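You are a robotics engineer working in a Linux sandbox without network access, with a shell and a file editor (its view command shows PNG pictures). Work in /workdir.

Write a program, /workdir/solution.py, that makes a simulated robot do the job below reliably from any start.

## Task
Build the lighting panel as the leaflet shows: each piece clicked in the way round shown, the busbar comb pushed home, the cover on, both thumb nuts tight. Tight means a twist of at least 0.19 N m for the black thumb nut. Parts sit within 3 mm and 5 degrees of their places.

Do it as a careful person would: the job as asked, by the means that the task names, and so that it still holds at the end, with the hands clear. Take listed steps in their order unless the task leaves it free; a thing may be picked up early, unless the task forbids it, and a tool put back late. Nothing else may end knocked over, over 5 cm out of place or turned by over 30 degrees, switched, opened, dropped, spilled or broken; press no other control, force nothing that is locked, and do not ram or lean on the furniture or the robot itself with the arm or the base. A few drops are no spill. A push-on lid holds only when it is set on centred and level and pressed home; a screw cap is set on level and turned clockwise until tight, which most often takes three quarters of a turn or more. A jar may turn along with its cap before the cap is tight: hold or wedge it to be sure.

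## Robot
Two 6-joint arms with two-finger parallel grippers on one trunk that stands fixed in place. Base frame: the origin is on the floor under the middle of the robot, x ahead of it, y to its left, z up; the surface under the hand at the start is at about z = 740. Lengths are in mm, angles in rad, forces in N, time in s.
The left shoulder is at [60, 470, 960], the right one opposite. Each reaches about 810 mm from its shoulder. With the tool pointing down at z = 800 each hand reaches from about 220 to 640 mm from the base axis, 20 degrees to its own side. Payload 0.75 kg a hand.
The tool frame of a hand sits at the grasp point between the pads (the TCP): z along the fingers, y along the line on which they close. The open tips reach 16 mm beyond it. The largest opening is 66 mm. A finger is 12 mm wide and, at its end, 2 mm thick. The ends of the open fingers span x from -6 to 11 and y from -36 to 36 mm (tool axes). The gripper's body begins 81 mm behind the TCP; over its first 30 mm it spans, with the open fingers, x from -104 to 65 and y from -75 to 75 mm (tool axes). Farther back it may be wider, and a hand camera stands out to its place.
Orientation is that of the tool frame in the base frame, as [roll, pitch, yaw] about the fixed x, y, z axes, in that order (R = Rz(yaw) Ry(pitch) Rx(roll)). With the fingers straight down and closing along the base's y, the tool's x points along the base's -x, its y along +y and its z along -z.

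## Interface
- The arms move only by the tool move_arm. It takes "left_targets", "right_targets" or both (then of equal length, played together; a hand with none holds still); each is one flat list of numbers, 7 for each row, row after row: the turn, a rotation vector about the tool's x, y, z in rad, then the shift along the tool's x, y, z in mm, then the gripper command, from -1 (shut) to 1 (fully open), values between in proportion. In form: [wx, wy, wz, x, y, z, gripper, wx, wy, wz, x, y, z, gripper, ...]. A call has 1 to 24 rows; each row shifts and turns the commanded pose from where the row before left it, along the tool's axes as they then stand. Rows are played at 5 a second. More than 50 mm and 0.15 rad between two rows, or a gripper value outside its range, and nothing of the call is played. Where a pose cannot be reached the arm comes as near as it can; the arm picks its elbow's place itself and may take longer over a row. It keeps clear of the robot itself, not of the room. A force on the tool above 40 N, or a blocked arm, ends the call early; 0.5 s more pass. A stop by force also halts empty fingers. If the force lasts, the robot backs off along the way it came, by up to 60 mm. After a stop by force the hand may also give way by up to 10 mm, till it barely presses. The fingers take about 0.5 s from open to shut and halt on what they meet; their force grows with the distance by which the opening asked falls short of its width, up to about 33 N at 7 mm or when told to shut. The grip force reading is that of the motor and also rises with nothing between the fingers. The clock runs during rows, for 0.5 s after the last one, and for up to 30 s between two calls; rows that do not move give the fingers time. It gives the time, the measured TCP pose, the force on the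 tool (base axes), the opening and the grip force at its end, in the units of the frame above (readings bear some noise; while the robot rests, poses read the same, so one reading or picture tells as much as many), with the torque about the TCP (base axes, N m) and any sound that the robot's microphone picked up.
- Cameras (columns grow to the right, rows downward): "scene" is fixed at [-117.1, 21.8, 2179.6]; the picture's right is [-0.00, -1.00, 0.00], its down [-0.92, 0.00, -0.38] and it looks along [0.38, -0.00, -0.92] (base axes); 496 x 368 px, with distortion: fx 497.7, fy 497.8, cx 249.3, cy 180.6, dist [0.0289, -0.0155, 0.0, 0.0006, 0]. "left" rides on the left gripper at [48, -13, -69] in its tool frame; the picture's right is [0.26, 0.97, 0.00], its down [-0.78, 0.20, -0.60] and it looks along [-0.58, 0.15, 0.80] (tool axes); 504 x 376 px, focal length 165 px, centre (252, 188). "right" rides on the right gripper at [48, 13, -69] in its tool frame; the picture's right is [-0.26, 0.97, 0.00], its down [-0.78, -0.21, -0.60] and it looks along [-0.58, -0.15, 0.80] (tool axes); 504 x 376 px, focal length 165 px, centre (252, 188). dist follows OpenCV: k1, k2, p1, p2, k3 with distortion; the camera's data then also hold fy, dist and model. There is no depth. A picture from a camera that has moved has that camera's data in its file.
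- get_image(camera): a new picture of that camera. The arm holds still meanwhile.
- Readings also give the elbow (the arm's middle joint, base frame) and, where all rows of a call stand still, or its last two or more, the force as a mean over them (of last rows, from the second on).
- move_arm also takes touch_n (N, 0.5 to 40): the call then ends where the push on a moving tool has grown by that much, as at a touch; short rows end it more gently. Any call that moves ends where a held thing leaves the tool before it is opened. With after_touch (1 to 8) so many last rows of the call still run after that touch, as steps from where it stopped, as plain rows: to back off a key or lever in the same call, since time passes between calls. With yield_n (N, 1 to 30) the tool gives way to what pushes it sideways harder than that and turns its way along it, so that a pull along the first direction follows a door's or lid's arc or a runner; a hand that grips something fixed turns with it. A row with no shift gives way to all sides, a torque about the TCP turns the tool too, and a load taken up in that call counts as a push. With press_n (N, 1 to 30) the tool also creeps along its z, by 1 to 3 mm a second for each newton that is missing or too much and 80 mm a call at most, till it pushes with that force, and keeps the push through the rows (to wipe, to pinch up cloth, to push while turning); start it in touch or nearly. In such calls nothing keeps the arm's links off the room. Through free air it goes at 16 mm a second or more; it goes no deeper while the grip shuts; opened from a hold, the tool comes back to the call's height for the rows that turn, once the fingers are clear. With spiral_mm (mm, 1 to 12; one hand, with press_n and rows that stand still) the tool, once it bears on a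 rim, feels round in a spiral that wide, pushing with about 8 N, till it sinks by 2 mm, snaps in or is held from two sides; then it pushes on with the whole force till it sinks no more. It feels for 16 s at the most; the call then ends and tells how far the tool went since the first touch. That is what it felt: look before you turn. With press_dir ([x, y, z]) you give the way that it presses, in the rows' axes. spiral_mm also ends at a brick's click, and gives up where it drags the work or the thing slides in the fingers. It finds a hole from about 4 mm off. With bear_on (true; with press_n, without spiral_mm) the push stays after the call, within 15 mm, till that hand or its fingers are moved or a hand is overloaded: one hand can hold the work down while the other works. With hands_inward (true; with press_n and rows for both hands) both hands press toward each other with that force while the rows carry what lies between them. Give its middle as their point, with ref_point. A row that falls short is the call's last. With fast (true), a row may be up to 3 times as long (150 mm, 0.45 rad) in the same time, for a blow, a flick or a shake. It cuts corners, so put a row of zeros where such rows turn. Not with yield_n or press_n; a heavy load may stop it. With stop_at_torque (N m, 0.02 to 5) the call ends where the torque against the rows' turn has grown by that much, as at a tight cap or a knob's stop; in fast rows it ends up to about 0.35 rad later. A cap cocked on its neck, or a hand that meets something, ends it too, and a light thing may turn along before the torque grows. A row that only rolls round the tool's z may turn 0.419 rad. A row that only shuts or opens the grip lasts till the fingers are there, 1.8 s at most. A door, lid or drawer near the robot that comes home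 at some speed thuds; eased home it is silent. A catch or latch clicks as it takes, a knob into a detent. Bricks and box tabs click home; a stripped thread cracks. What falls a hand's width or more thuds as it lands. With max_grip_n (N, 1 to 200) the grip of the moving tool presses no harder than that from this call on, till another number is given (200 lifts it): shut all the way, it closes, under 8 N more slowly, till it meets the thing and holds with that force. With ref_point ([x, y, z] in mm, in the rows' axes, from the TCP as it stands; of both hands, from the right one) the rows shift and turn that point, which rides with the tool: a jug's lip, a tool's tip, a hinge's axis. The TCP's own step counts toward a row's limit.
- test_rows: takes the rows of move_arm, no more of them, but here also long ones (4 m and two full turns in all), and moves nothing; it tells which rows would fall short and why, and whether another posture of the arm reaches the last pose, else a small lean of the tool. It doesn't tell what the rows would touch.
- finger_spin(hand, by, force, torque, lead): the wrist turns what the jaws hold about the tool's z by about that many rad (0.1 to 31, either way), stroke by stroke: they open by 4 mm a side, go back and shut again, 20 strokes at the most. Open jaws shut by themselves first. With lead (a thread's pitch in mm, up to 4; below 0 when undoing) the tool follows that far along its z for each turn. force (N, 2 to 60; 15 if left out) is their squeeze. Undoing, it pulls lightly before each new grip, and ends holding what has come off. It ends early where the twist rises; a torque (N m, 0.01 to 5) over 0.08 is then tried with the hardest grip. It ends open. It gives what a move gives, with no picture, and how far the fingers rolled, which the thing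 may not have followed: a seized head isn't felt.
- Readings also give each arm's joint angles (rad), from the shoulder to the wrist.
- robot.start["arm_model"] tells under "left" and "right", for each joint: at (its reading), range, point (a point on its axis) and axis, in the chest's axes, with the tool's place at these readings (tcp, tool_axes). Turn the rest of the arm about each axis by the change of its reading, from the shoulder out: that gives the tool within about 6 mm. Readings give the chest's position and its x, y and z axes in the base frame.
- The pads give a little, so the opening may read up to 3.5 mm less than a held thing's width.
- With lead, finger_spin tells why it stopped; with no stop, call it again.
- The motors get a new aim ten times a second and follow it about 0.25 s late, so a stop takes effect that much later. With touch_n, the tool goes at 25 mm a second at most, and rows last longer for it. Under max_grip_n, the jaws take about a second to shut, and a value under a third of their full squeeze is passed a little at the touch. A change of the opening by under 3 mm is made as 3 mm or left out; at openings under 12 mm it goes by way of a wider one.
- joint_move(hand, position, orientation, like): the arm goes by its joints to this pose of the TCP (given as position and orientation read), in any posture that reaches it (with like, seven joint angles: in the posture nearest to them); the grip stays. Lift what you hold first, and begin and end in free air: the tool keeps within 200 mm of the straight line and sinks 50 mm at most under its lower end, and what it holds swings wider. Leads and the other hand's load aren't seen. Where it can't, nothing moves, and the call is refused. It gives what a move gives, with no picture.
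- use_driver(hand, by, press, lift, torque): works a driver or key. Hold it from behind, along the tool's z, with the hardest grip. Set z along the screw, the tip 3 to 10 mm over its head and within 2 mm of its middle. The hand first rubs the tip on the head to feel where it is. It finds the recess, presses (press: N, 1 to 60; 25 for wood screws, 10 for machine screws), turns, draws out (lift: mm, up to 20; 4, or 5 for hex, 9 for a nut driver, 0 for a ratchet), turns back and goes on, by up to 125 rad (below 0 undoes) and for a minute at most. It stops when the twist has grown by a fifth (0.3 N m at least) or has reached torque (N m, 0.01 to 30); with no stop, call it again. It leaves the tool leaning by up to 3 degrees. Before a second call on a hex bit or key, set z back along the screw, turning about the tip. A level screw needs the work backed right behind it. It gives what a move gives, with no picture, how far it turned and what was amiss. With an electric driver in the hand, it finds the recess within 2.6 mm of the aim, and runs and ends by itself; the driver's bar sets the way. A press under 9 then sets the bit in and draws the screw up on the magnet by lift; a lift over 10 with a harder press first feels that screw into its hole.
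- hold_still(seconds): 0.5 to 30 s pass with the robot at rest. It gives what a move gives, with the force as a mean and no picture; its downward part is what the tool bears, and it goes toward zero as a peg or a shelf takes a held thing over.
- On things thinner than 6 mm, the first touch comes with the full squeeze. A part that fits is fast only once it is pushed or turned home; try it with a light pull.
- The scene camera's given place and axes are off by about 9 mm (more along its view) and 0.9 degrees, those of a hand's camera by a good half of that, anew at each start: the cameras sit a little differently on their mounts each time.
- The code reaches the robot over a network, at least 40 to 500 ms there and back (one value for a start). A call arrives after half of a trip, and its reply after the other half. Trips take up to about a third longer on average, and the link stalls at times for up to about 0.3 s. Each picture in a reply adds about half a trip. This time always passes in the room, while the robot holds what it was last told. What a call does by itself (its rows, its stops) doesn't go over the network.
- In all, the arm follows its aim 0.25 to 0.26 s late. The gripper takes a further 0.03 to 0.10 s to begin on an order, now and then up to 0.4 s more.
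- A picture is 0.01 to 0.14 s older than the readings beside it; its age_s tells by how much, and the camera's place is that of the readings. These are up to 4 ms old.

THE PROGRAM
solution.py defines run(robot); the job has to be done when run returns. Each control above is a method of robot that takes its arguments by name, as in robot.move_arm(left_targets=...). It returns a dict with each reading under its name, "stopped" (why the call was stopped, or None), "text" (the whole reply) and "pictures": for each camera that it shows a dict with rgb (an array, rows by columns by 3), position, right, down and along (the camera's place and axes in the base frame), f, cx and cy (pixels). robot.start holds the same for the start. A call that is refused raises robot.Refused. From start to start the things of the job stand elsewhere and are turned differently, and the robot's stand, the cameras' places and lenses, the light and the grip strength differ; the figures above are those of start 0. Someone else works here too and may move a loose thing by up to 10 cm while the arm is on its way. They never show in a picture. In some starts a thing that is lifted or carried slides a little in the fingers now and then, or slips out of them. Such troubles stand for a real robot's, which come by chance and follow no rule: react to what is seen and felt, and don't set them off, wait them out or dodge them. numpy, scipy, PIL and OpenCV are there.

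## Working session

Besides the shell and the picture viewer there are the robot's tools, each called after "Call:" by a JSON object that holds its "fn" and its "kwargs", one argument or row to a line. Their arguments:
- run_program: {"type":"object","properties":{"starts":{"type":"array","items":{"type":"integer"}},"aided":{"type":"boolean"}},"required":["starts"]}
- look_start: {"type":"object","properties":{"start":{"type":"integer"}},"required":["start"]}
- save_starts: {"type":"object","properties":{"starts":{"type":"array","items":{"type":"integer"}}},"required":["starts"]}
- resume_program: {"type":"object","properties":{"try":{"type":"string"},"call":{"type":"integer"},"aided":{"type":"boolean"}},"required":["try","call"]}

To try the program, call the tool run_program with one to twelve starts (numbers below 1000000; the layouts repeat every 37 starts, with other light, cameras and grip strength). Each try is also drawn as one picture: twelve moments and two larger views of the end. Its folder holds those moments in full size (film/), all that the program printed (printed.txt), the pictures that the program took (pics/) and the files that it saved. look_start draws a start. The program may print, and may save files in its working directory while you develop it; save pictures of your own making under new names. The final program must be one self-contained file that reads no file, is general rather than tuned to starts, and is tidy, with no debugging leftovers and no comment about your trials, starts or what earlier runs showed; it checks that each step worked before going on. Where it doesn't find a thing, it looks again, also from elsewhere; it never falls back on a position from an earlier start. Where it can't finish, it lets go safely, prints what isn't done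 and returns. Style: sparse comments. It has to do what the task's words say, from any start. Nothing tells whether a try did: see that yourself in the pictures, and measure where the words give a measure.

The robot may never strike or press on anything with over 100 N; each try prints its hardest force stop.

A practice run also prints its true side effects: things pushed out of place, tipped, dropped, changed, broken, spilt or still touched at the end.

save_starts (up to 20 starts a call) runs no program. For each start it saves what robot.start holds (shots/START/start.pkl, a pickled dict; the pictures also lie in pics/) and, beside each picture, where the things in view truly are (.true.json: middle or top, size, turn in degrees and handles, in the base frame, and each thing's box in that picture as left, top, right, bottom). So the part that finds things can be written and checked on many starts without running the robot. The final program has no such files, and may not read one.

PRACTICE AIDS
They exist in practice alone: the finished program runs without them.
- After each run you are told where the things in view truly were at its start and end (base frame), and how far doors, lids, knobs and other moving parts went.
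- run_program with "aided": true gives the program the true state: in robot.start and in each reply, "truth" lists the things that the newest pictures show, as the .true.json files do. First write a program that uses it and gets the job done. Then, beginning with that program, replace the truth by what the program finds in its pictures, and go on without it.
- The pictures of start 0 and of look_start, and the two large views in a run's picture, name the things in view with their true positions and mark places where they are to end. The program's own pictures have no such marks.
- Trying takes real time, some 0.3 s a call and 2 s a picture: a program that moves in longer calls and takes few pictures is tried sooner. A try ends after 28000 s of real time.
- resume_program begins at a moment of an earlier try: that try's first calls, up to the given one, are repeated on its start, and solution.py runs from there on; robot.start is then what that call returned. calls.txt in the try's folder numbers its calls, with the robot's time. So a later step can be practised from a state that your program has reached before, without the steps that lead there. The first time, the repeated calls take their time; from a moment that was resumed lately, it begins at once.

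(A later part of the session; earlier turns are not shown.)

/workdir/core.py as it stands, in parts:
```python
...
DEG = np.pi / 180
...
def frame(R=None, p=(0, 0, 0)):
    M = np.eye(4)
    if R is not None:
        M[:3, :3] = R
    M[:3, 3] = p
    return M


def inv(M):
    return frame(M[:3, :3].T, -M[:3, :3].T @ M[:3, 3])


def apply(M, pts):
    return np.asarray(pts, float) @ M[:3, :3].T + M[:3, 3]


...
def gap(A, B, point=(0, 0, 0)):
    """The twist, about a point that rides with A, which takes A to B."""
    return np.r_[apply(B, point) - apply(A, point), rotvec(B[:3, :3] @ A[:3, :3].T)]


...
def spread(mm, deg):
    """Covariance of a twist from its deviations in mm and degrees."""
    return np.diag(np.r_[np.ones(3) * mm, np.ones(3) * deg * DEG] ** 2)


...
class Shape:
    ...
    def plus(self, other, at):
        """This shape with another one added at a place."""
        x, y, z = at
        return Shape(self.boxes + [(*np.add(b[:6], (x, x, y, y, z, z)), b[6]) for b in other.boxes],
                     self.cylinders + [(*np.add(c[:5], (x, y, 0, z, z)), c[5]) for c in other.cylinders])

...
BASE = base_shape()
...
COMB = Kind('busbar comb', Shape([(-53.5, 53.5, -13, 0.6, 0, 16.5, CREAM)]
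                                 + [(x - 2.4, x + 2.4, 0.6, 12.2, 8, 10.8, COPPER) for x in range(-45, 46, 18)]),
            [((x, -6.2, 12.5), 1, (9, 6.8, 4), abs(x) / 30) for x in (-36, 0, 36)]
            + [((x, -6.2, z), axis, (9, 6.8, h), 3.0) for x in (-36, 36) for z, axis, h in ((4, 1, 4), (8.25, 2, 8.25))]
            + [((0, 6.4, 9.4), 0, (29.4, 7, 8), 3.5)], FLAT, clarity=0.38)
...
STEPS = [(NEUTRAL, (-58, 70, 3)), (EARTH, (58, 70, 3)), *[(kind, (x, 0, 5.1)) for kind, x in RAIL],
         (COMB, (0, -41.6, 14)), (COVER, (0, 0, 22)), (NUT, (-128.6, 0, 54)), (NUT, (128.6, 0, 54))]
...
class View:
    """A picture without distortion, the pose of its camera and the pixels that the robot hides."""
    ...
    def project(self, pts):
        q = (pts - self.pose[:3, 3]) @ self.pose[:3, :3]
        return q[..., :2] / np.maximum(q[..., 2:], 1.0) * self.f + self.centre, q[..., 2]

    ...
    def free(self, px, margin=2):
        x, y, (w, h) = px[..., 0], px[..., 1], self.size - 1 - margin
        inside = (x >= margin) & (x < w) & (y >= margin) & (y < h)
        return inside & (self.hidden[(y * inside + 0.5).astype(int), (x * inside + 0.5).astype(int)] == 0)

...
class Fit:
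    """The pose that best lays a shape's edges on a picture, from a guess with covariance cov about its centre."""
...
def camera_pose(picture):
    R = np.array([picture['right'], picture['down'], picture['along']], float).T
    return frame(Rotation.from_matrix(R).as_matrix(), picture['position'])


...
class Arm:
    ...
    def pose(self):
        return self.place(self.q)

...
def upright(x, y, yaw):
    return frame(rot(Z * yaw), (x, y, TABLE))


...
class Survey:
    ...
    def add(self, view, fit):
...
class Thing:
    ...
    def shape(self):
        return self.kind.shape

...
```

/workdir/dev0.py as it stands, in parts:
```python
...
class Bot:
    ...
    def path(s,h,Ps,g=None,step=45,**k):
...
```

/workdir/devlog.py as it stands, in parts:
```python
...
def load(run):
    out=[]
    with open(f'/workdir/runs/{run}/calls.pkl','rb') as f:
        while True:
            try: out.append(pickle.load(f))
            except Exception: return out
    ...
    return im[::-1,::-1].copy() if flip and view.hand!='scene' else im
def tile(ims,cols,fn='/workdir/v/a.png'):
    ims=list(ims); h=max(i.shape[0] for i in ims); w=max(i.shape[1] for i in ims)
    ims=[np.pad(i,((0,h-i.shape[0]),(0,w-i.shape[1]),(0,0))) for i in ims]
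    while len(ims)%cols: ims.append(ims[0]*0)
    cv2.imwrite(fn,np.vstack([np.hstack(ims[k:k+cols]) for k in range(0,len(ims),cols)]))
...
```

View /workdir/runs/064_start428/film.png

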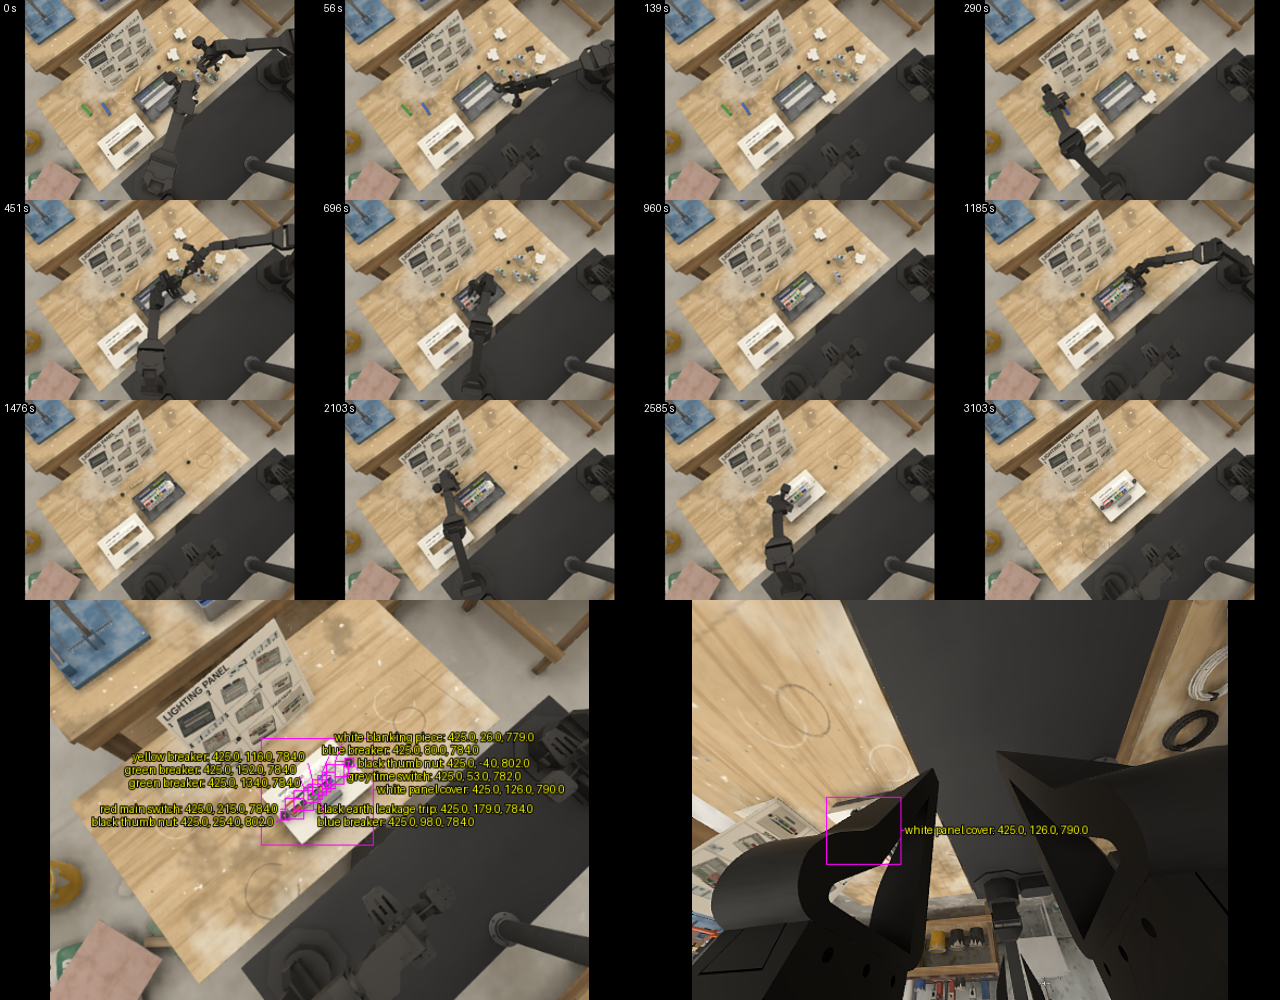

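```bash
cd /workdir && ls runs/064_start428/pics | tail -8; ls runs/064_start428/pics | head -6; cat runs/064_start428/pics/$(ls runs/064_start428/pics | grep json | tail -1); grep -c get_image runs/064_start428/calls.txt; cut -d' ' -f4- runs/064_start428/calls.txt | sort | uniq -c | sort -rn | head
```

```text
977_left.json
977_left.png
979_left.json
979_left.png
981_left.json
981_left.png
990_left.json
990_left.png
000_left.json
000_left.png
000_right.json
000_right.png
000_scene.json
000_scene.png
{"position": [254.6, 110.5, 851.2], "right": [-0.1754, 0.9797, -0.0962], "down": [0.5276, 0.1761, 0.831], "along": [0.8312, 0.095, -0.5479], "f": 165.2, "cx": 252.0, "cy": 188.0, "age_s": 0.022}223
   1326 move_arm
    223 get_image
     43 joint_move
```

```bash
cd /workdir && cat > tools/hid.py <<'E'
"""hid.py RUN start:x:y ... -> the last pictures that show the comb before the cover is on"""
import sys,glob,json,os; sys.path.insert(0,'/workdir')
from core import *
cv2.setNumThreads(1)
run=sys.argv[1]; tiles=[]
panel=functools.reduce(lambda s,st:s.plus(st[0].shape,st[1]),STEPS[:12],BASE)
for a in sys.argv[2:]:
    s,x,y=map(int,a.split(':')); B=upright(x,y,-np.pi/2); seat=B@frame(p=STEPS[12][1])
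    fs=sorted([f for f in glob.glob('/workdir/runs/%s_start%d/pics/*.json'%(run,s)) if 'scene' not in f and 'true' not in f],key=lambda f:int(os.path.basename(f).split('_')[0]))
    best=None
    for f in reversed(fs[len(fs)//2:]):
        p=json.load(open(f)); p['rgb']=cv2.imread(f[:-4]+'png')[...,::-1]; v=View(p,camera_pose(p))
        c=apply(seat,COMB.shape.centre); px,d=v.project(c)
        if not(40<d<230 and v.free(px,40)) or apply(inv(B),v.pose[:3,3])[1]>-30: continue
        fit=Fit(v,panel,B,spread(9,3.5),[(COMB.shape,seat)])
        if fit.share>0.3:
            B2=fit.pose; cf=[Fit(v,COMB.shape,B2@frame(p=np.add(STEPS[12][1],(0,dy,0))),spread((2.5,2.5,0.5),1.5),[(panel,B2)]) for dy in(0,-5,-10,-19)]
            c=max(cf,key=lambda f:f.share); m=gap(frame(p=STEPS[12][1]),inv(B2)@c.pose)
            print(s,os.path.basename(f),'panel %.2f comb %.2f miss'%(fit.share,c.share),m[:3].round(1),(m[3:]/DEG).round(1))
            best=cv2.imread(f[:-4]+'png'); cv2.putText(best,'%d %s'%(s,os.path.basename(f)[:-5]),(5,18),0,0.6,(0,0,255),2); break
    tiles.append(best if best is not None else np.zeros((376,504,3),np.uint8))
while len(tiles)%3: tiles.append(np.zeros((376,504,3),np.uint8))
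cv2.imwrite('/workdir/v/a.png',np.vstack([np.hstack(tiles[i:i+3]) for i in range(0,len(tiles),3)]))
E
export OMP_NUM_THREADS=1 OPENBLAS_NUM_THREADS=1; python tools/hid.py 064 422:425:125 423:425:-75 424:425:125 425:475:75 426:425:75 427:425:25 428:425:125 429:425:-175
```

```text
422 654_left.json panel 0.35 comb 0.40 miss [ 0.6 -0.5 -0.1] [ 0.7  0.1 -0.2]
423 537_right.json panel 0.31 comb 0.43 miss [-0.9  0.2 -0. ] [ 0.2  0.2 -0.1]
424 636_left.json panel 0.32 comb 0.47 miss [-0.8  0.1 -0. ] [-0.   0.1  0.1]
425 750_left.json panel 0.31 comb 0.50 miss [ 0.2 -0.4  0. ] [0.5 0.1 0. ]
426 743_left.json panel 0.31 comb 0.41 miss [0.4 0.2 0. ] [0.2 0.  0. ]
427 621_left.json panel 0.33 comb 0.43 miss [ 0.2 -0.4 -0. ] [ 0.5 -0.  -0.1]
428 1004_left.json panel 0.31 comb 0.42 miss [0.3 0.2 0.1] [ 0.3  0.3 -0.4]
429 648_right.json panel 0.35 comb 0.08 miss [ -4.1 -24.    0.2] [ 0.4 -0.5  0.1]
```

View /workdir/v/a.png

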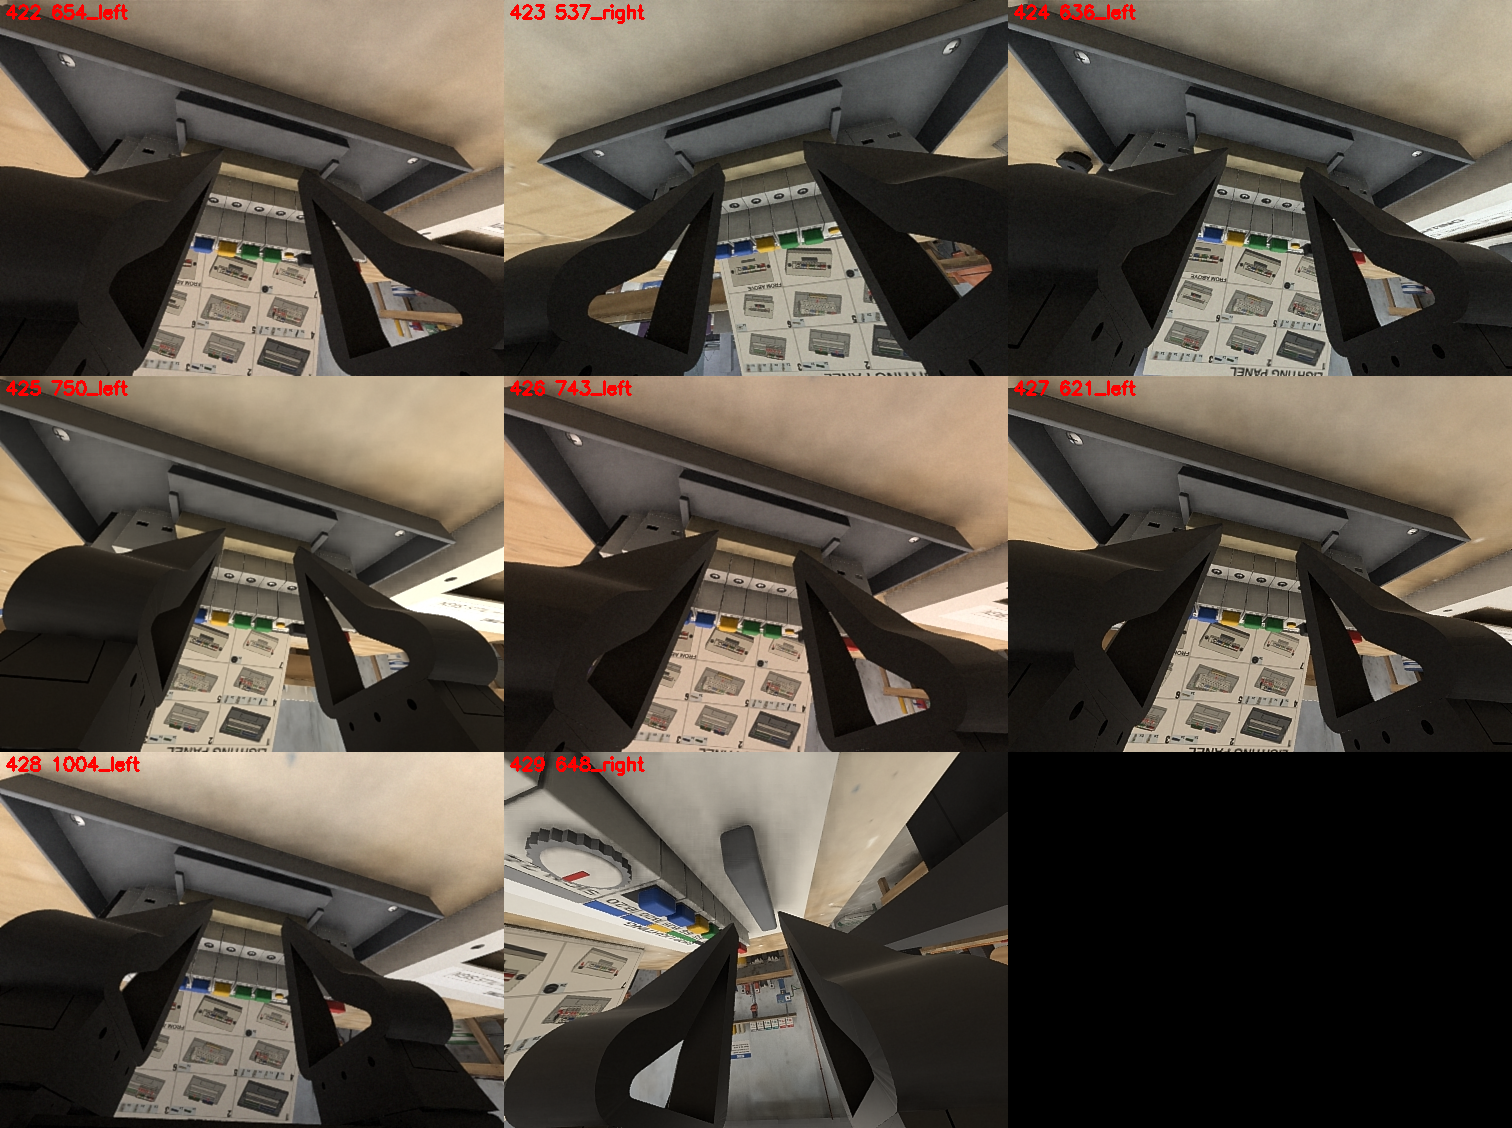

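Call:
{"fn": "run_program", "kwargs": {
  "starts": [430,431,432,433,434,435,436,437],
  "aided": false
}}

```text
start 430: the program ran to its end; ended at 2550 s after 1301 calls; force stops 0; side effects: none; picture: runs/065_start430/film.png
truly, at the start (base frame, mm): busbar comb middle [265.0, 240.0, 748.0], turned -75.0 degrees; white panel cover middle [383.0, 568.0, 766.0], turned 90.0 degrees; blue neutral bar middle [607.0, 450.0, 748.0], turned -59.0 degrees; green earth bar middle [656.0, 573.0, 748.0], turned 84.0 degrees; red main switch middle [705.0, -172.0, 758.0], turned -114.0 degrees; black earth leakage trip middle [273.0, 65.0, 758.0], turned 141.0 degrees; green breaker middle [431.0, -50.0, 778.0], turned -78.0 degrees; green breaker middle [413.0, 18.0, 778.0], turned -100.0 degrees; yellow breaker middle [322.0, -135.0, 778.0], turned -93.0 degrees; blue breaker middle [319.0, -48.0, 778.0], turned -96.0 degrees; blue breaker middle [472.0, -134.0, 778.0], turned -111.0 degrees; grey time switch middle [583.0, -55.0, 758.0], turned 137.0 degrees; white blanking piece middle [600.0, 85.0, 749.0], turned 133.0 degrees; black end stop middle [507.0, 42.0, 758.0], turned -34.0 degrees; black thumb nut middle [403.0, -291.0, 748.0], turned 133.0 degrees; black thumb nut middle [491.0, -239.0, 748.0], turned 91.0 degrees
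truly, at the end (base frame, mm): white panel cover middle [425.0, 226.0, 790.0], turned -90.0 degrees; red main switch middle [425.0, 315.0, 784.0], turned -90.0 degrees; black earth leakage trip middle [425.0, 279.0, 784.0], turned -90.0 degrees; green breaker middle [425.0, 234.0, 784.0], turned -90.0 degrees; green breaker middle [425.0, 252.0, 784.0], turned -90.0 degrees; yellow breaker middle [425.0, 216.0, 784.0], turned -90.0 degrees; blue breaker middle [425.0, 198.0, 784.0], turned -90.0 degrees; blue breaker middle [425.0, 180.0, 784.0], turned -90.0 degrees; grey time switch middle [425.0, 153.0, 782.0], turned -90.0 degrees; white blanking piece middle [425.0, 126.0, 779.0], turned 90.0 degrees; black thumb nut middle [425.0, 96.0, 802.0], turned -168.0 degrees; black thumb nut middle [425.0, 354.0, 802.0], turned -85.0 degrees
The panel is built.

start 431: the program ran to its end; ended at 2109 s after 1063 calls; force stops 0; side effects: none; picture: runs/065_start431/film.png
truly, at the start (base frame, mm): busbar comb middle [268.0, 146.0, 748.0], turned 89.0 degrees; white panel cover middle [398.0, 448.0, 766.0], turned -94.0 degrees; blue neutral bar middle [569.0, 182.0, 748.0], turned -179.0 degrees; green earth bar middle [675.0, 390.0, 748.0], turned 126.0 degrees; red main switch middle [423.0, -322.0, 758.0], turned -6.0 degrees; black earth leakage trip middle [339.0, -68.0, 778.0], turned 103.0 degrees; green breaker middle [294.0, -217.0, 778.0], turned -88.0 degrees; green breaker middle [444.0, -84.0, 778.0], turned -119.0 degrees; yellow breaker middle [411.0, -251.0, 778.0], turned -95.0 degrees; blue breaker middle [315.0, -137.0, 778.0], turned -94.0 degrees; blue breaker middle [434.0, -159.0, 778.0], turned -115.0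 degrees; grey time switch middle [571.0, -73.0, 758.0], turned -105.0 degrees; white blanking piece middle [544.0, -286.0, 749.0], turned 150.0 degrees; black end stop middle [571.0, 112.0, 745.0], turned -177.0 degrees; black thumb nut middle [631.0, -207.0, 748.0], turned -105.0 degrees; black thumb nut middle [523.0, -372.0, 748.0], turned 128.0 degrees
truly, at the end (base frame, mm): white panel cover middle [424.0, 126.0, 790.0], turned -90.0 degrees; red main switch middle [425.0, 215.0, 784.0], turned -90.0 degrees; black earth leakage trip middle [425.0, 179.0, 784.0], turned -90.0 degrees; green breaker middle [425.0, 152.0, 784.0], turned -90.0 degrees; green breaker middle [425.0, 134.0, 784.0], turned -90.0 degrees; yellow breaker middle [425.0, 116.0, 784.0], turned -90.0 degrees; blue breaker middle [425.0, 98.0, 784.0], turned -90.0 degrees; blue breaker middle [425.0, 80.0, 784.0], turned -90.0 degrees; grey time switch middle [425.0, 53.0, 782.0], turned -90.0 degrees; white blanking piece middle [425.0, 26.0, 779.0], turned -90.0 degrees; black thumb nut middle [706.0, -159.0, 748.0], turned 16.0 degrees; black thumb nut middle [425.0, 254.0, 802.0], turned 68.0 degrees
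Setback: the fingers missed the black thumb nut.
Setback: found no way to bring the black thumb nut.
Setback: found no way to bring the black thumb nut.
Setback: found no way to bring the black thumb nut.
Gave up: the black thumb nut could not be fitted. Not fitted: black thumb nut.

start 432: the program ran to its end; ended at 2580 s after 1302 calls; force stops 0; side effects: none; picture: runs/065_start432/film.png
truly, at the start (base frame, mm): busbar comb middle [254.0, 267.0, 748.0], turned 77.0 degrees; white panel cover middle [396.0, 520.0, 766.0], turned -98.0 degrees; blue neutral bar middle [590.0, 633.0, 748.0], turned -170.0 degrees; green earth bar middle [677.0, 533.0, 748.0], turned 177.0 degrees; red main switch middle [704.0, -150.0, 758.0], turned -11.0 degrees; black earth leakage trip middle [251.0, 89.0, 758.0], turned -114.0 degrees; green breaker middle [300.0, -202.0, 778.0], turned -68.0 degrees; green breaker middle [435.0, -103.0, 778.0], turned -74.0 degrees; yellow breaker middle [355.0, -261.0, 778.0], turned -100.0 degrees; blue breaker middle [316.0, -78.0, 778.0], turned -111.0 degrees; blue breaker middle [545.0, -198.0, 778.0], turned -108.0 degrees; grey time switch middle [567.0, -94.0, 758.0], turned -155.0 degrees; white blanking piece middle [513.0, -408.0, 749.0], turned -107.0 degrees; black end stop middle [343.0, -384.0, 745.0], turned -120.0 degrees; black thumb nut middle [601.0, -294.0, 748.0], turned -86.0 degrees; black thumb nut middle [453.0, -236.0, 748.0], turned -134.0 degrees
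truly, at the end (base frame, mm): white panel cover middle [425.0, 126.0, 790.0], turned -90.0 degrees; red main switch middle [425.0, 215.0, 784.0], turned -90.0 degrees; black earth leakage trip middle [425.0, 179.0, 784.0], turned -90.0 degrees; green breaker middle [425.0, 134.0, 784.0], turned -90.0 degrees; green breaker middle [425.0, 152.0, 784.0], turned -90.0 degrees; yellow breaker middle [425.0, 116.0, 784.0], turned -90.0 degrees; blue breaker middle [425.0, 98.0, 784.0], turned -90.0 degrees; blue breaker middle [425.0, 80.0, 783.0], turned -90.0 degrees; grey time switch middle [425.0, 53.0, 782.0], turned -89.0 degrees; white blanking piece middle [425.0, 26.0, 779.0], turned -90.0 degrees; black thumb nut middle [425.0, -4.0, 802.0], turned -43.0 degrees; black thumb nut middle [425.0, 254.0, 802.0], turned 138.0 degrees
Setback: the red main switch is not as it was.
The panel is built.

start 433: the program ran to its end; ended at 2693 s after 1465 calls; force stops 0; side effects: none; picture: runs/065_start433/film.png
truly, at the start (base frame, mm): busbar comb middle [255.0, 103.0, 748.0], turned -76.0 degrees; white panel cover middle [405.0, 445.0, 766.0], turned -115.0 degrees; blue neutral bar middle [577.0, 175.0, 748.0], turned 114.0 degrees; green earth bar middle [682.0, 351.0, 748.0], turned 46.0 degrees; red main switch middle [408.0, -412.0, 758.0], turned 161.0 degrees; black earth leakage trip middle [309.0, -113.0, 758.0], turned 106.0 degrees; green breaker middle [307.0, -250.0, 778.0], turned -96.0 degrees; green breaker middle [497.0, -127.0, 778.0], turned -75.0 degrees; yellow breaker middle [288.0, -338.0, 778.0], turned -108.0 degrees; blue breaker middle [409.0, -201.0, 778.0], turned -75.0 degrees; blue breaker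 middle [553.0, -192.0, 778.0], turned -103.0 degrees; grey time switch middle [621.0, -296.0, 758.0], turned -94.0 degrees; white blanking piece middle [522.0, -466.0, 749.0], turned -69.0 degrees; black end stop middle [541.0, -324.0, 745.0], turned -5.0 degrees; black thumb nut middle [447.0, -256.0, 748.0], turned 64.0 degrees; black thumb nut middle [391.0, -257.0, 748.0], turned 9.0 degrees
truly, at the end (base frame, mm): white panel cover middle [425.0, 74.0, 790.0], turned -90.0 degrees; red main switch middle [425.0, 165.0, 784.0], turned -90.0 degrees; black earth leakage trip middle [425.0, 129.0, 784.0], turned -90.0 degrees; green breaker middle [425.0, 84.0, 784.0], turned -90.0 degrees; green breaker middle [425.0, 102.0, 784.0], turned -90.0 degrees; yellow breaker middle [425.0, 66.0, 784.0], turned -90.0 degrees; blue breaker middle [425.0, 30.0, 784.0], turned -90.0 degrees; blue breaker middle [425.0, 48.0, 784.0], turned -90.0 degrees; grey time switch middle [425.0, 3.0, 782.0], turned -90.0 degrees; white blanking piece middle [425.0, -24.0, 779.0], turned -90.0 degrees; black thumb nut middle [425.0, 204.0, 802.0], turned -132.0 degrees; black thumb nut middle [425.0, -54.0, 802.0], turned 78.0 degrees
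Setback: the red main switch slipped.
Setback: the grey time switch is not held as was thought.
Setback: the grey time switch slipped.
Setback: the right arm was stopped: out of reach.
Setback: the right arm was stopped: out of reach.
The panel is built.

start 434: the program ran to its end; ended at 2276 s after 1317 calls; force stops 0; side effects: none; picture: runs/065_start434/film.png
truly, at the start (base frame, mm): busbar comb middle [264.0, 187.0, 748.0], turned 89.0 degrees; white panel cover middle [394.0, 450.0, 766.0], turned -97.0 degrees; blue neutral bar middle [569.0, 433.0, 748.0], turned 158.0 degrees; green earth bar middle [642.0, 505.0, 748.0], turned -6.0 degrees; red main switch middle [700.0, -274.0, 758.0], turned -38.0 degrees; black earth leakage trip middle [281.0, 66.0, 758.0], turned 77.0 degrees; green breaker middle [291.0, -81.0, 778.0], turned -119.0 degrees; green breaker middle [491.0, -81.0, 778.0], turned -88.0 degrees; yellow breaker middle [399.0, -255.0, 778.0], turned -104.0 degrees; blue breaker middle [321.0, -199.0, 778.0], turned -107.0 degrees; blue breaker middle [563.0, -165.0, 778.0], turned -64.0 degrees; grey time switch middle [587.0, 44.0, 758.0], turned 81.0 degrees; white blanking piece middle [450.0, -339.0, 749.0], turned 118.0 degrees; black end stop middle [563.0, 187.0, 745.0], turned 152.0 degrees; black thumb nut middle [488.0, -235.0, 748.0], turned 78.0 degrees; black thumb nut middle [416.0, -50.0, 748.0], turned -13.0 degrees
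truly, at the end (base frame, mm): white panel cover middle [425.0, 125.0, 790.0], turned -90.0 degrees; red main switch middle [425.0, 215.0, 784.0], turned -90.0 degrees; black earth leakage trip middle [425.0, 179.0, 784.0], turned -90.0 degrees; green breaker middle [425.0, 152.0, 784.0], turned -90.0 degrees; green breaker middle [425.0, 134.0, 784.0], turned -90.0 degrees; yellow breaker middle [425.0, 116.0, 784.0], turned -90.0 degrees; blue breaker middle [425.0, 98.0, 784.0], turned -90.0 degrees; blue breaker middle [425.0, 80.0, 784.0], turned -90.0 degrees; grey time switch middle [425.0, 53.0, 782.0], turned -90.0 degrees; white blanking piece middle [425.0, 26.0, 779.0], turned -90.0 degrees; black thumb nut middle [425.0, 254.0, 802.0], turned -4.0 degrees; black thumb nut middle [425.0, -4.0, 802.0], turned -46.0 degrees
Setback: the blue neutral bar slipped.
Setback: the blue breaker slipped.
The panel is built.

start 435: the program ran to its end; ended at 2774 s after 1325 calls; force stops 0; side effects: none; picture: runs/065_start435/film.png
truly, at the start (base frame, mm): busbar comb middle [276.0, 131.0, 748.0], turned 67.0 degrees; white panel cover middle [423.0, 598.0, 766.0], turned -80.0 degrees; blue neutral bar middle [624.0, 466.0, 748.0], turned 138.0 degrees; green earth bar middle [565.0, 314.0, 748.0], turned -87.0 degrees; red main switch middle [525.0, -250.0, 758.0], turned -1.0 degrees; black earth leakage trip middle [403.0, -356.0, 758.0], turned -29.0 degrees; green breaker middle [421.0, -94.0, 778.0], turned -119.0 degrees; green breaker middle [356.0, -20.0, 778.0], turned -79.0 degrees; yellow breaker middle [290.0, -208.0, 778.0], turned -103.0 degrees; blue breaker middle [285.0, -81.0, 778.0], turned -75.0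 degrees; blue breaker middle [470.0, -41.0, 778.0], turned -92.0 degrees; grey time switch middle [574.0, 68.0, 758.0], turned 178.0 degrees; white blanking piece middle [392.0, -234.0, 749.0], turned -66.0 degrees; black end stop middle [584.0, 170.0, 745.0], turned -133.0 degrees; black thumb nut middle [554.0, -36.0, 748.0], turned 131.0 degrees; black thumb nut middle [608.0, -35.0, 748.0], turned -82.0 degrees
truly, at the end (base frame, mm): white panel cover middle [425.0, 175.0, 790.0], turned -90.0 degrees; red main switch middle [425.0, 265.0, 784.0], turned -90.0 degrees; black earth leakage trip middle [425.0, 229.0, 784.0], turned -90.0 degrees; green breaker middle [425.0, 184.0, 784.0], turned -90.0 degrees; green breaker middle [425.0, 202.0, 784.0], turned -90.0 degrees; yellow breaker middle [425.0, 166.0, 784.0], turned -90.0 degrees; blue breaker middle [425.0, 148.0, 784.0], turned -90.0 degrees; blue breaker middle [425.0, 130.0, 784.0], turned -90.0 degrees; grey time switch middle [425.0, 103.0, 782.0], turned -90.0 degrees; white blanking piece middle [425.0, 76.0, 779.0], turned -90.0 degrees; black thumb nut middle [425.0, 304.0, 802.0], turned 56.0 degrees; black thumb nut middle [425.0, 46.0, 802.0], turned 27.0 degrees
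Setback: the blue breaker is not held as was thought.
Setback: the grey time switch slipped.
The panel is built.

start 436: the program ran to its end; ended at 2715 s after 1539 calls; force stops 0; side effects: none; picture: runs/065_start436/film.png
truly, at the start (base frame, mm): busbar comb middle [400.0, 408.0, 748.0], turned 134.0 degrees; white panel cover middle [649.0, 611.0, 766.0], turned 110.0 degrees; blue neutral bar middle [638.0, 186.0, 748.0], turned 86.0 degrees; green earth bar middle [633.0, 362.0, 748.0], turned -76.0 degrees; red main switch middle [477.0, -264.0, 758.0], turned -105.0 degrees; black earth leakage trip middle [324.0, 29.0, 758.0], turned 9.0 degrees; green breaker middle [351.0, -156.0, 778.0], turned -89.0 degrees; green breaker middle [477.0, -77.0, 778.0], turned -84.0 degrees; yellow breaker middle [330.0, -239.0, 778.0], turned -96.0 degrees; blue breaker middle [436.0, -15.0, 778.0], turned -84.0 degrees; blue breaker middle [516.0, -154.0, 778.0], turned -93.0 degrees; grey time switch middle [646.0, -151.0, 758.0], turned 104.0 degrees; white blanking piece middle [667.0, -261.0, 749.0], turned -22.0 degrees; black end stop middle [596.0, -35.0, 745.0], turned 57.0 degrees; black thumb nut middle [649.0, 48.0, 748.0], turned 39.0 degrees; black thumb nut middle [496.0, -360.0, 748.0], turned 0.0 degrees
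truly, at the end (base frame, mm): white panel cover middle [475.0, 175.0, 790.0], turned -90.0 degrees; red main switch middle [475.0, 265.0, 784.0], turned -90.0 degrees; black earth leakage trip middle [475.0, 229.0, 784.0], turned -90.0 degrees; green breaker middle [475.0, 202.0, 784.0], turned -90.0 degrees; green breaker middle [475.0, 184.0, 784.0], turned -90.0 degrees; yellow breaker middle [475.0, 166.0, 784.0], turned -90.0 degrees; blue breaker middle [475.0, 148.0, 784.0], turned -90.0 degrees; blue breaker middle [475.0, 130.0, 784.0], turned -90.0 degrees; grey time switch middle [475.0, 103.0, 782.0], turned -90.0 degrees; white blanking piece middle [475.0, 76.0, 779.0], turned -90.0 degrees; black thumb nut middle [475.0, 304.0, 802.0], turned -96.0 degrees; black thumb nut middle [475.0, 46.0, 802.0], turned -37.0 degrees
Setback: the fingers missed the green earth bar.
Setback: the busbar comb slipped.
Setback: no room to set the busbar comb down.
The panel is built.

start 437: the program ran to its end; ended at 3614 s after 1218 calls; force stops 1, the hardest at 40 N; side effects: lb stop is still touched; picture: runs/065_start437/film.png
truly, at the start (base frame, mm): busbar comb middle [273.0, 68.0, 748.0], turned 79.0 degrees; white panel cover middle [388.0, 395.0, 766.0], turned 0.0 degrees; blue neutral bar middle [596.0, 216.0, 748.0], turned -56.0 degrees; green earth bar middle [611.0, 521.0, 748.0], turned -160.0 degrees; red main switch middle [575.0, -45.0, 758.0], turned 100.0 degrees; black earth leakage trip middle [278.0, -76.0, 758.0], turned 46.0 degrees; green breaker middle [309.0, -262.0, 778.0], turned -98.0 degrees; green breaker middle [425.0, -160.0, 778.0], turned -74.0 degrees; yellow breaker middle [319.0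, -345.0, 778.0], turned -123.0 degrees; blue breaker middle [328.0, -211.0, 778.0], turned -82.0 degrees; blue breaker middle [317.0, -158.0, 778.0], turned -92.0 degrees; grey time switch middle [438.0, -323.0, 758.0], turned 170.0 degrees; white blanking piece middle [552.0, -208.0, 749.0], turned 145.0 degrees; black end stop middle [435.0, -448.0, 745.0], turned 151.0 degrees; black thumb nut middle [744.0, -279.0, 748.0], turned -129.0 degrees; black thumb nut middle [375.0, -101.0, 748.0], turned 83.0 degrees
truly, at the end (base frame, mm): busbar comb middle [273.0, 68.0, 748.0], turned 79.0 degrees; white panel cover middle [388.0, 395.0, 766.0], turned 0.0 degrees; blue neutral bar middle [495.0, 133.0, 756.0], turned -90.0 degrees; green earth bar middle [495.0, 17.0, 756.0], turned 90.0 degrees; red main switch middle [425.0, 165.0, 784.0], turned -90.0 degrees; black earth leakage trip middle [425.0, 129.0, 784.0], turned -90.0 degrees; green breaker middle [425.0, 84.0, 783.0], turned -90.0 degrees; green breaker middle [425.0, 102.0, 784.0], turned -90.0 degrees; yellow breaker middle [425.0, 66.0, 784.0], turned -91.0 degrees; blue breaker middle [425.0, 48.0, 784.0], turned -90.0 degrees; blue breaker middle [425.0, 30.0, 784.0], turned -90.0 degrees; grey time switch middle [425.0, 3.0, 782.0], turned -90.0 degrees; white blanking piece middle [425.0, -24.0, 779.0], turned -90.0 degrees; black end stop middle [58.0, -210.0, 838.0], turned 92.0 degrees; black thumb nut middle [744.0, -279.0, 748.0], turned -129.0 degrees; black thumb nut middle [375.0, -101.0, 748.0], turned 83.0 degrees
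Setback: the blue breaker slipped.
Setback: the right arm was stopped: stopped in row 1 (right hand): the force on the tool passed its limit at 40 N (the readings are from after the stop); the commanded pose is now the measured one.
Setback: the fingers missed the black end stop.
Setback: the fingers missed the black end stop.
Setback: the black end stop is not as it was.
Setback: found no way to bring the black end stop.
Setback: the black end stop is not as it was.
Setback: the black end stop is not as it was.
Setback: the black end stop is not as it was.
Setback: the fingers missed the black end stop.
Setback: the black end stop is not as it was.
Setback: the fingers missed the black end stop.
Setback: the black end stop is not as it was.
Setback: the black end stop is not as it was.
Setback: the black end stop is not as it was.
Setback: the black end stop is not as it was.
Setback: the black end stop is not as it was.
Setback: the black end stop is not as it was.
Setback: the fingers missed the black end stop.
Gave up: the black end stop could not be fitted. Not fitted: black end stop, busbar comb, white panel cover, black thumb nut, black thumb nut.
```

```bash
cd /workdir; ls runs/065_start437/pics | grep png | sort -n | tr '\n' ' ' | cut -c1-2600; echo; ls runs/065_start431/pics | grep png | sort -n | tr '\n' ' '; cat tools/driver385.py
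```

```text
000_left.png 000_right.png 000_scene.png 006_left.png 009_left.png 011_left.png 016_left.png 019_left.png 025_right.png 029_right.png 032_right.png 035_right.png 040_right.png 047_left.png 053_right.png 058_left.png 062_right.png 065_right.png 072_left.png 077_left.png 080_left.png 096_right.png 099_right.png 116_left.png 119_left.png 122_left.png 138_left.png 145_left.png 149_left.png 161_right.png 163_right.png 167_right.png 192_right.png 199_right.png 202_right.png 214_left.png 217_left.png 227_left.png 234_left.png 238_left.png 240_left.png 257_left.png 265_left.png 268_left.png 276_left.png 283_left.png 286_left.png 292_left.png 308_right.png 315_right.png 317_right.png 320_right.png 335_right.png 343_right.png 346_right.png 350_right.png 368_right.png 377_right.png 379_right.png 382_right.png 398_right.png 412_right.png 418_right.png 420_right.png 423_right.png 436_right.png 452_right.png 454_right.png 456_right.png 459_right.png 466_right.png 468_right.png 473_right.png 486_right.png 494_right.png 497_right.png 500_right.png 514_right.png 521_right.png 524_right.png 527_right.png 542_right.png 552_right.png 554_right.png 557_right.png 559_right.png 562_right.png 564_right.png 566_right.png 569_right.png 571_right.png 573_right.png 575_right.png 578_right.png 580_right.png 582_right.png 584_right.png 587_right.png 589_right.png 591_right.png 593_right.png 595_right.png 598_right.png 600_right.png 602_right.png 604_right.png 608_right.png 610_right.png 612_right.png 616_left.png 619_right.png 624_left.png 627_right.png 631_left.png 634_left.png 638_right.png 642_left.png 647_right.png 652_left.png 654_left.png 658_right.png 660_right.png 665_left.png 668_right.png 670_right.png 675_left.png 677_left.png 681_right.png 686_left.png 692_right.png 697_left.png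 703_right.png 707_left.png 713_right.png 717_left.png 722_right.png 724_right.png 729_left.png 732_left.png 738_right.png 740_right.png 743_right.png 746_right.png 748_right.png 750_right.png 752_right.png 754_right.png 758_left.png 760_left.png 762_left.png 765_right.png 767_right.png 769_right.png 772_right.png 774_right.png 776_right.png 781_left.png 793_left.png 795_left.png 797_left.png 799_left.png 801_left.png 803_left.png 805_left.png 807_left.png 809_left.png 813_right.png 815_right.png 818_right.png 820_right.png 822_right.png 824_right.png 829_left.png 833_right.png 843_right.png 845_right.png 848_right.png 850_right.png 852_right.png 854_right.png 858_left.png 860_left.png 862_left.png 864_left.png 866_left.png 868_left.png 870_left.png 873_left.png 875_left.png 878_left.png 880_left.p

000_left.png 000_right.png 000_scene.png 006_left.png 010_left.png 013_left.png 017_left.png 021_left.png 026_right.png 029_right.png 031_right.png 034_right.png 037_right.png 043_left.png 049_right.png 053_right.png 057_left.png 067_left.png 069_left.png 087_right.png 089_right.png 107_left.png 110_left.png 114_left.png 129_left.png 134_left.png 138_left.png 153_right.png 155_right.png 169_left.png 172_left.png 177_left.png 196_right.png 202_right.png 204_right.png 220_left.png 222_left.png 229_left.png 238_left.png 240_left.png 243_left.png 257_left.png 266_left.png 269_left.png 271_left.png 286_left.png 294_left.png 296_left.png 298_left.png 314_right.png 323_right.png 325_right.png 337_left.png 345_left.png 347_left.png 350_left.png 366_right.png 373_right.png 375_right.png 381_right.png 400_left.png 406_left.png 409_left.png 412_left.png 428_right.png 436_right.png 438_right.png 443_right.png 459_right.png 469_right.png 472_right.png 478_right.png 496_right.png 504_right.png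 507_right.png 509_right.png 525_left.png 531_left.png 533_left.png 545_right.png 547_right.png 552_right.png 554_right.png 578_left.png 585_left.png 588_left.png 590_left.png 603_left.png 615_left.png 618_left.png 625_left.png 627_left.png 631_left.png 649_left.png 667_left.png 671_right.png 677_right.png 679_right.png 690_left.png 698_left.png 701_left.png 703_left.png 1001_left.png 1006_right.png 1016_right.png 1018_right.png 1020_right.png 1022_right.png 1031_right.png 1034_right.png 1036_right.png 1038_right.png 1040_right.png 1042_right.png 1044_right.png 1046_right.png 1054_right.png 1057_right.png 1065_right.png 1067_right.png 1076_right.png 1078_right.png 1086_right.png 1089_right.png 1091_right.png 1093_right.png 1097_left.png 1100_right.png 1102_right.png 1110_right.png 1113_right.png 1116_right.png 1118_right.png 1120_right.png 1122_right.png 1124_right.png 1126_right.png import os; os.environ['OMP_NUM_THREADS']=os.environ['OPENBLAS_NUM_THREADS']='1'
import sys; sys.path.insert(0,'/workdir')
from core import *
from devlog import *
cv2.setNumThreads(1)
def run(robot):
    robot=Logged(robot,450); Tee(); nv=0
    s=dict(robot.move_arm(left_targets=[0,0,0,0,0,-30,1]*3+[0,0,0,0,0,0,1]*5,right_targets=[0,0,0,0,0,0,1]*8))
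    s['pictures']={c:robot.get_image(camera=c)['pictures'][c] for c in ('left','right','scene')}; robot.start=s
    F=fitter(robot); b=F.bench
    try:
        for k,at in STEPS[:12]: b.panel=b.panel.plus(k.shape,at); b.fitted.append(k)
        b.clicks=12; b.floor=TABLE+100
        b.search([COVER,NUT],views=b.calibrate()); b.open_up()
        b.used=cv2.convexHull(np.float32([(250,-340),(600,-340),(660,540),(300,600),(240,100)]))
        b.lost.append((COMB,apply(b.survey.base,(0,30,50)),True)); save(b)
        F.advance(); F.mend(); save(F.bench,'_%d'%F.step); b.park()
    except Exception: print('FAILED',traceback.format_exc()[-300:].replace('\n ','\n.'))
    dump_views(nv); print('step',F.step,'call',robot.n)
```

View /workdir/runs/065_start437/film.png

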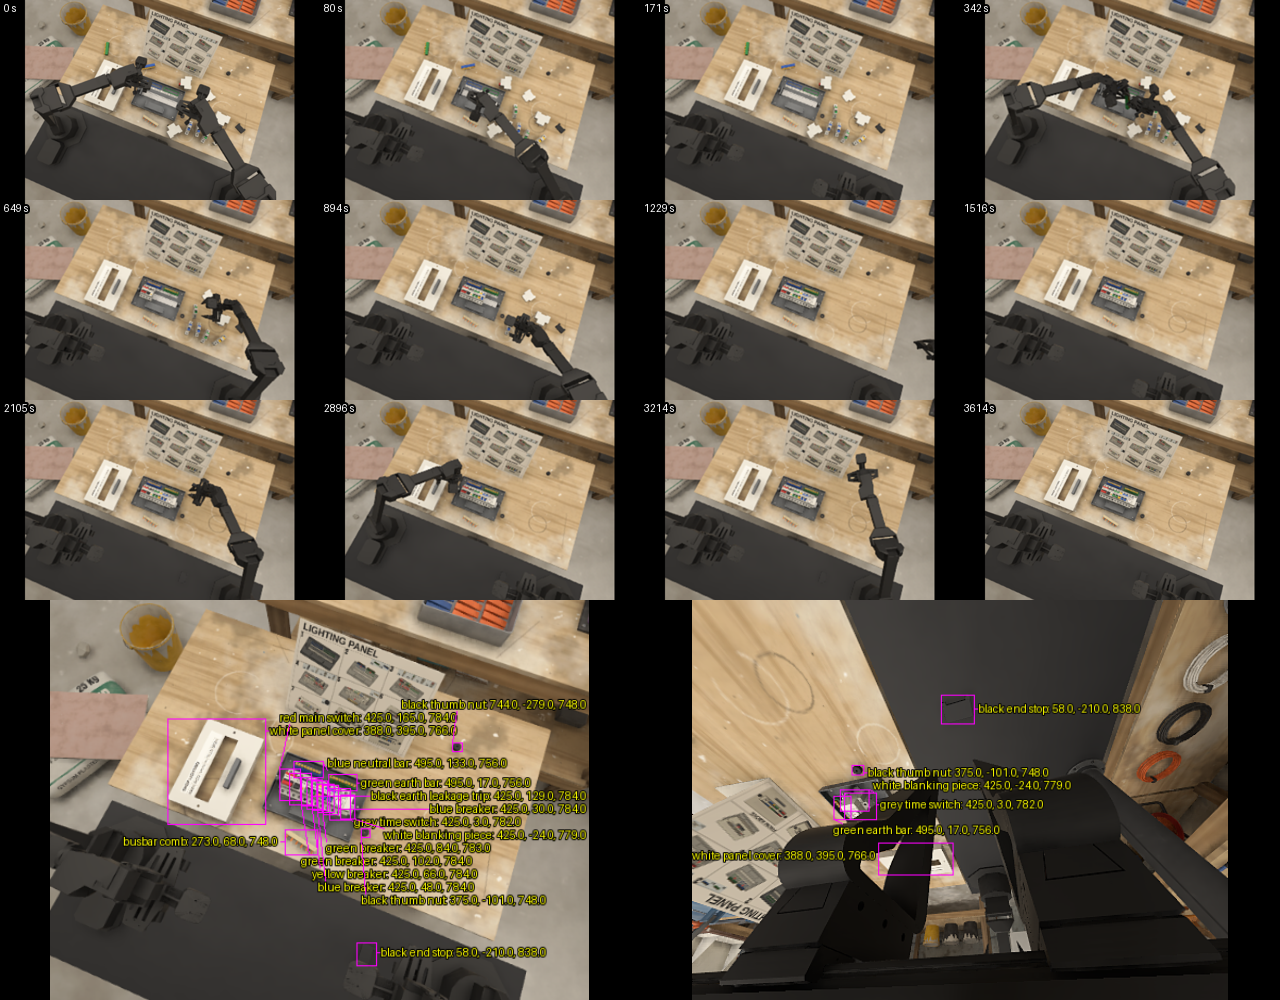

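```bash
cd /workdir && sed -n 536,566p runs/065_start437/calls.txt | tr '\n' ';'; cat > tools/sheet.py <<'E'
import sys,cv2,glob,json,numpy as np
run=sys.argv[1]; cols=int(sys.argv[2]); t=[]
for n in sys.argv[3:]:
    f=glob.glob('/workdir/runs/%s/pics/%03d_*.png'%(run,int(n)))[0]; im=cv2.imread(f); p=json.load(open(f[:-3]+'json'))
    cv2.putText(im,'%s %s'%(n,np.round(p['position']).astype(int).tolist()),(5,18),0,0.55,(0,0,255),2); t.append(im)
while len(t)%cols: t.append(np.zeros_like(t[0]))
cv2.imwrite('/workdir/v/a.png',np.vstack([np.hstack(t[i:i+cols]) for i in range(0,len(t),cols)]))
E
python tools/sheet.py 065_start437 3 527 542 552 554 557 559
```

```text
536 1287.8 s move_arm;537 1288.1 s get_image;538 1292.7 s move_arm;539 1293.1 s get_image;540 1298.3 s move_arm;541 1298.8 s get_image;542 1303.3 s move_arm;543 1303.7 s get_image;544 1308.2 s move_arm;545 1308.6 s get_image;546 1315.0 s move_arm;547 1315.3 s get_image;548 1317.0 s joint_move;549 1322.7 s move_arm;550 1324.4 s move_arm;551 1324.8 s get_image;552 1329.6 s move_arm;553 1330.0 s get_image;554 1335.7 s move_arm;555 1336.1 s get_image;556 1342.1 s move_arm;557 1345.5 s move_arm;558 1350.1 s move_arm;559 1350.4 s get_image;560 1355.3 s move_arm;561 1360.2 s move_arm;562 1360.5 s get_image;563 1362.5 s joint_move;564 1367.4 s move_arm;565 1372.3 s move_arm;566 1372.7 s get_image;
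```

View /workdir/v/a.png

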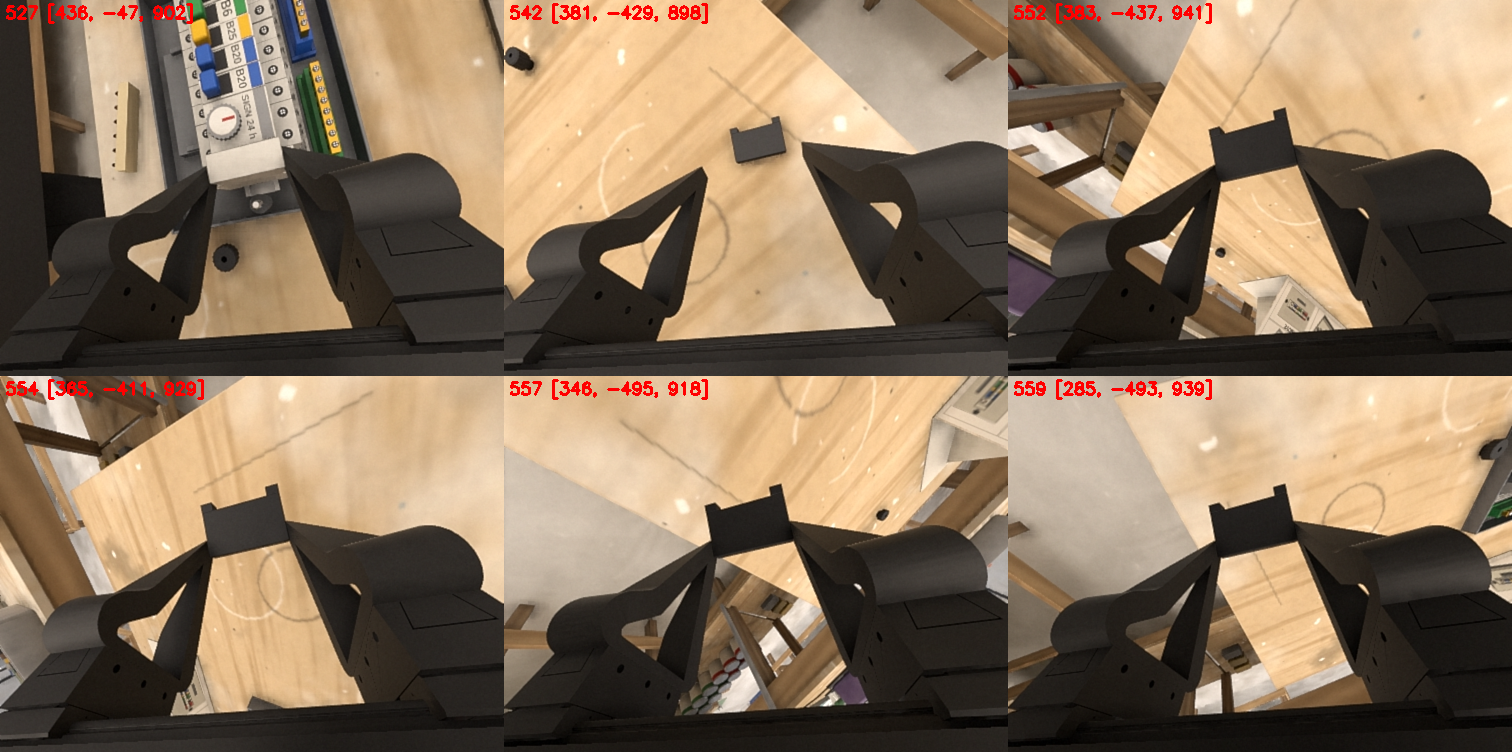

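```bash
cd /workdir && cat tools/plan7.py; python tools/sheet.py 065_start431 3 1006 1016 1018 1031 1057 1067
```

```text
from plan2 import *
import plan2
def job(s):
    b=layout(s); out=[]; t0=time.time(); F=Fitter.__new__(Fitter); F.bench=b
    F.grasps=lambda k: GR.get(k) or GR.setdefault(k,Grasps(k,b.arms.values()))
    for i,(kind,at) in enumerate(STEPS):
        for _ in range(8):
            p=F.plan(kind,at,[]); th=p.thing
            if th.kind is not kind:
                out.append('%d:early%.1f'%(i,p.first.min())); th.pose=NUT.resting(np.eye(3),b.free_places(th)[0][0]); continue
            topples=th.pose[2,2]>0.9 and th.kind in (NUT,BLANK,STOP,*FAMILY[BLUE_BREAKER])
            if (not p.moves or p.first.min()>3.5 and not topples) and (d:=p.dragging((True,False))):
                out.append('%d:drag%s%.1f'%(i,'T'*int(topples)+'H'*d[3],p.first.min())); th.pose=shifted(th.pose,d[2]); continue
            break
        if not p.moves: out.append('%d:NONE(%d%d)'%(i,np.isfinite(p.first.min()),np.isfinite(p.seated.min())))
        elif p.first.min()>3.5 or p.cost>13.5: out.append('%d:hard%.1f/%.1f'%(i,p.first.min(),p.cost))
        b.loose.remove(th); b.fitted.append(kind)
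        if kind is COVER: b.lid=frame(p=at)
        else: b.panel=b.panel.plus(kind.shape,at)
    print(s,b.survey.x[18:20].round().astype(int),' '.join(out),'%.0fs'%(time.time()-t0),flush=True)
if __name__=='__main__':
    with Pool(2) as p: p.map(job,list(map(int,sys.argv[1:])) or range(37),1)
```

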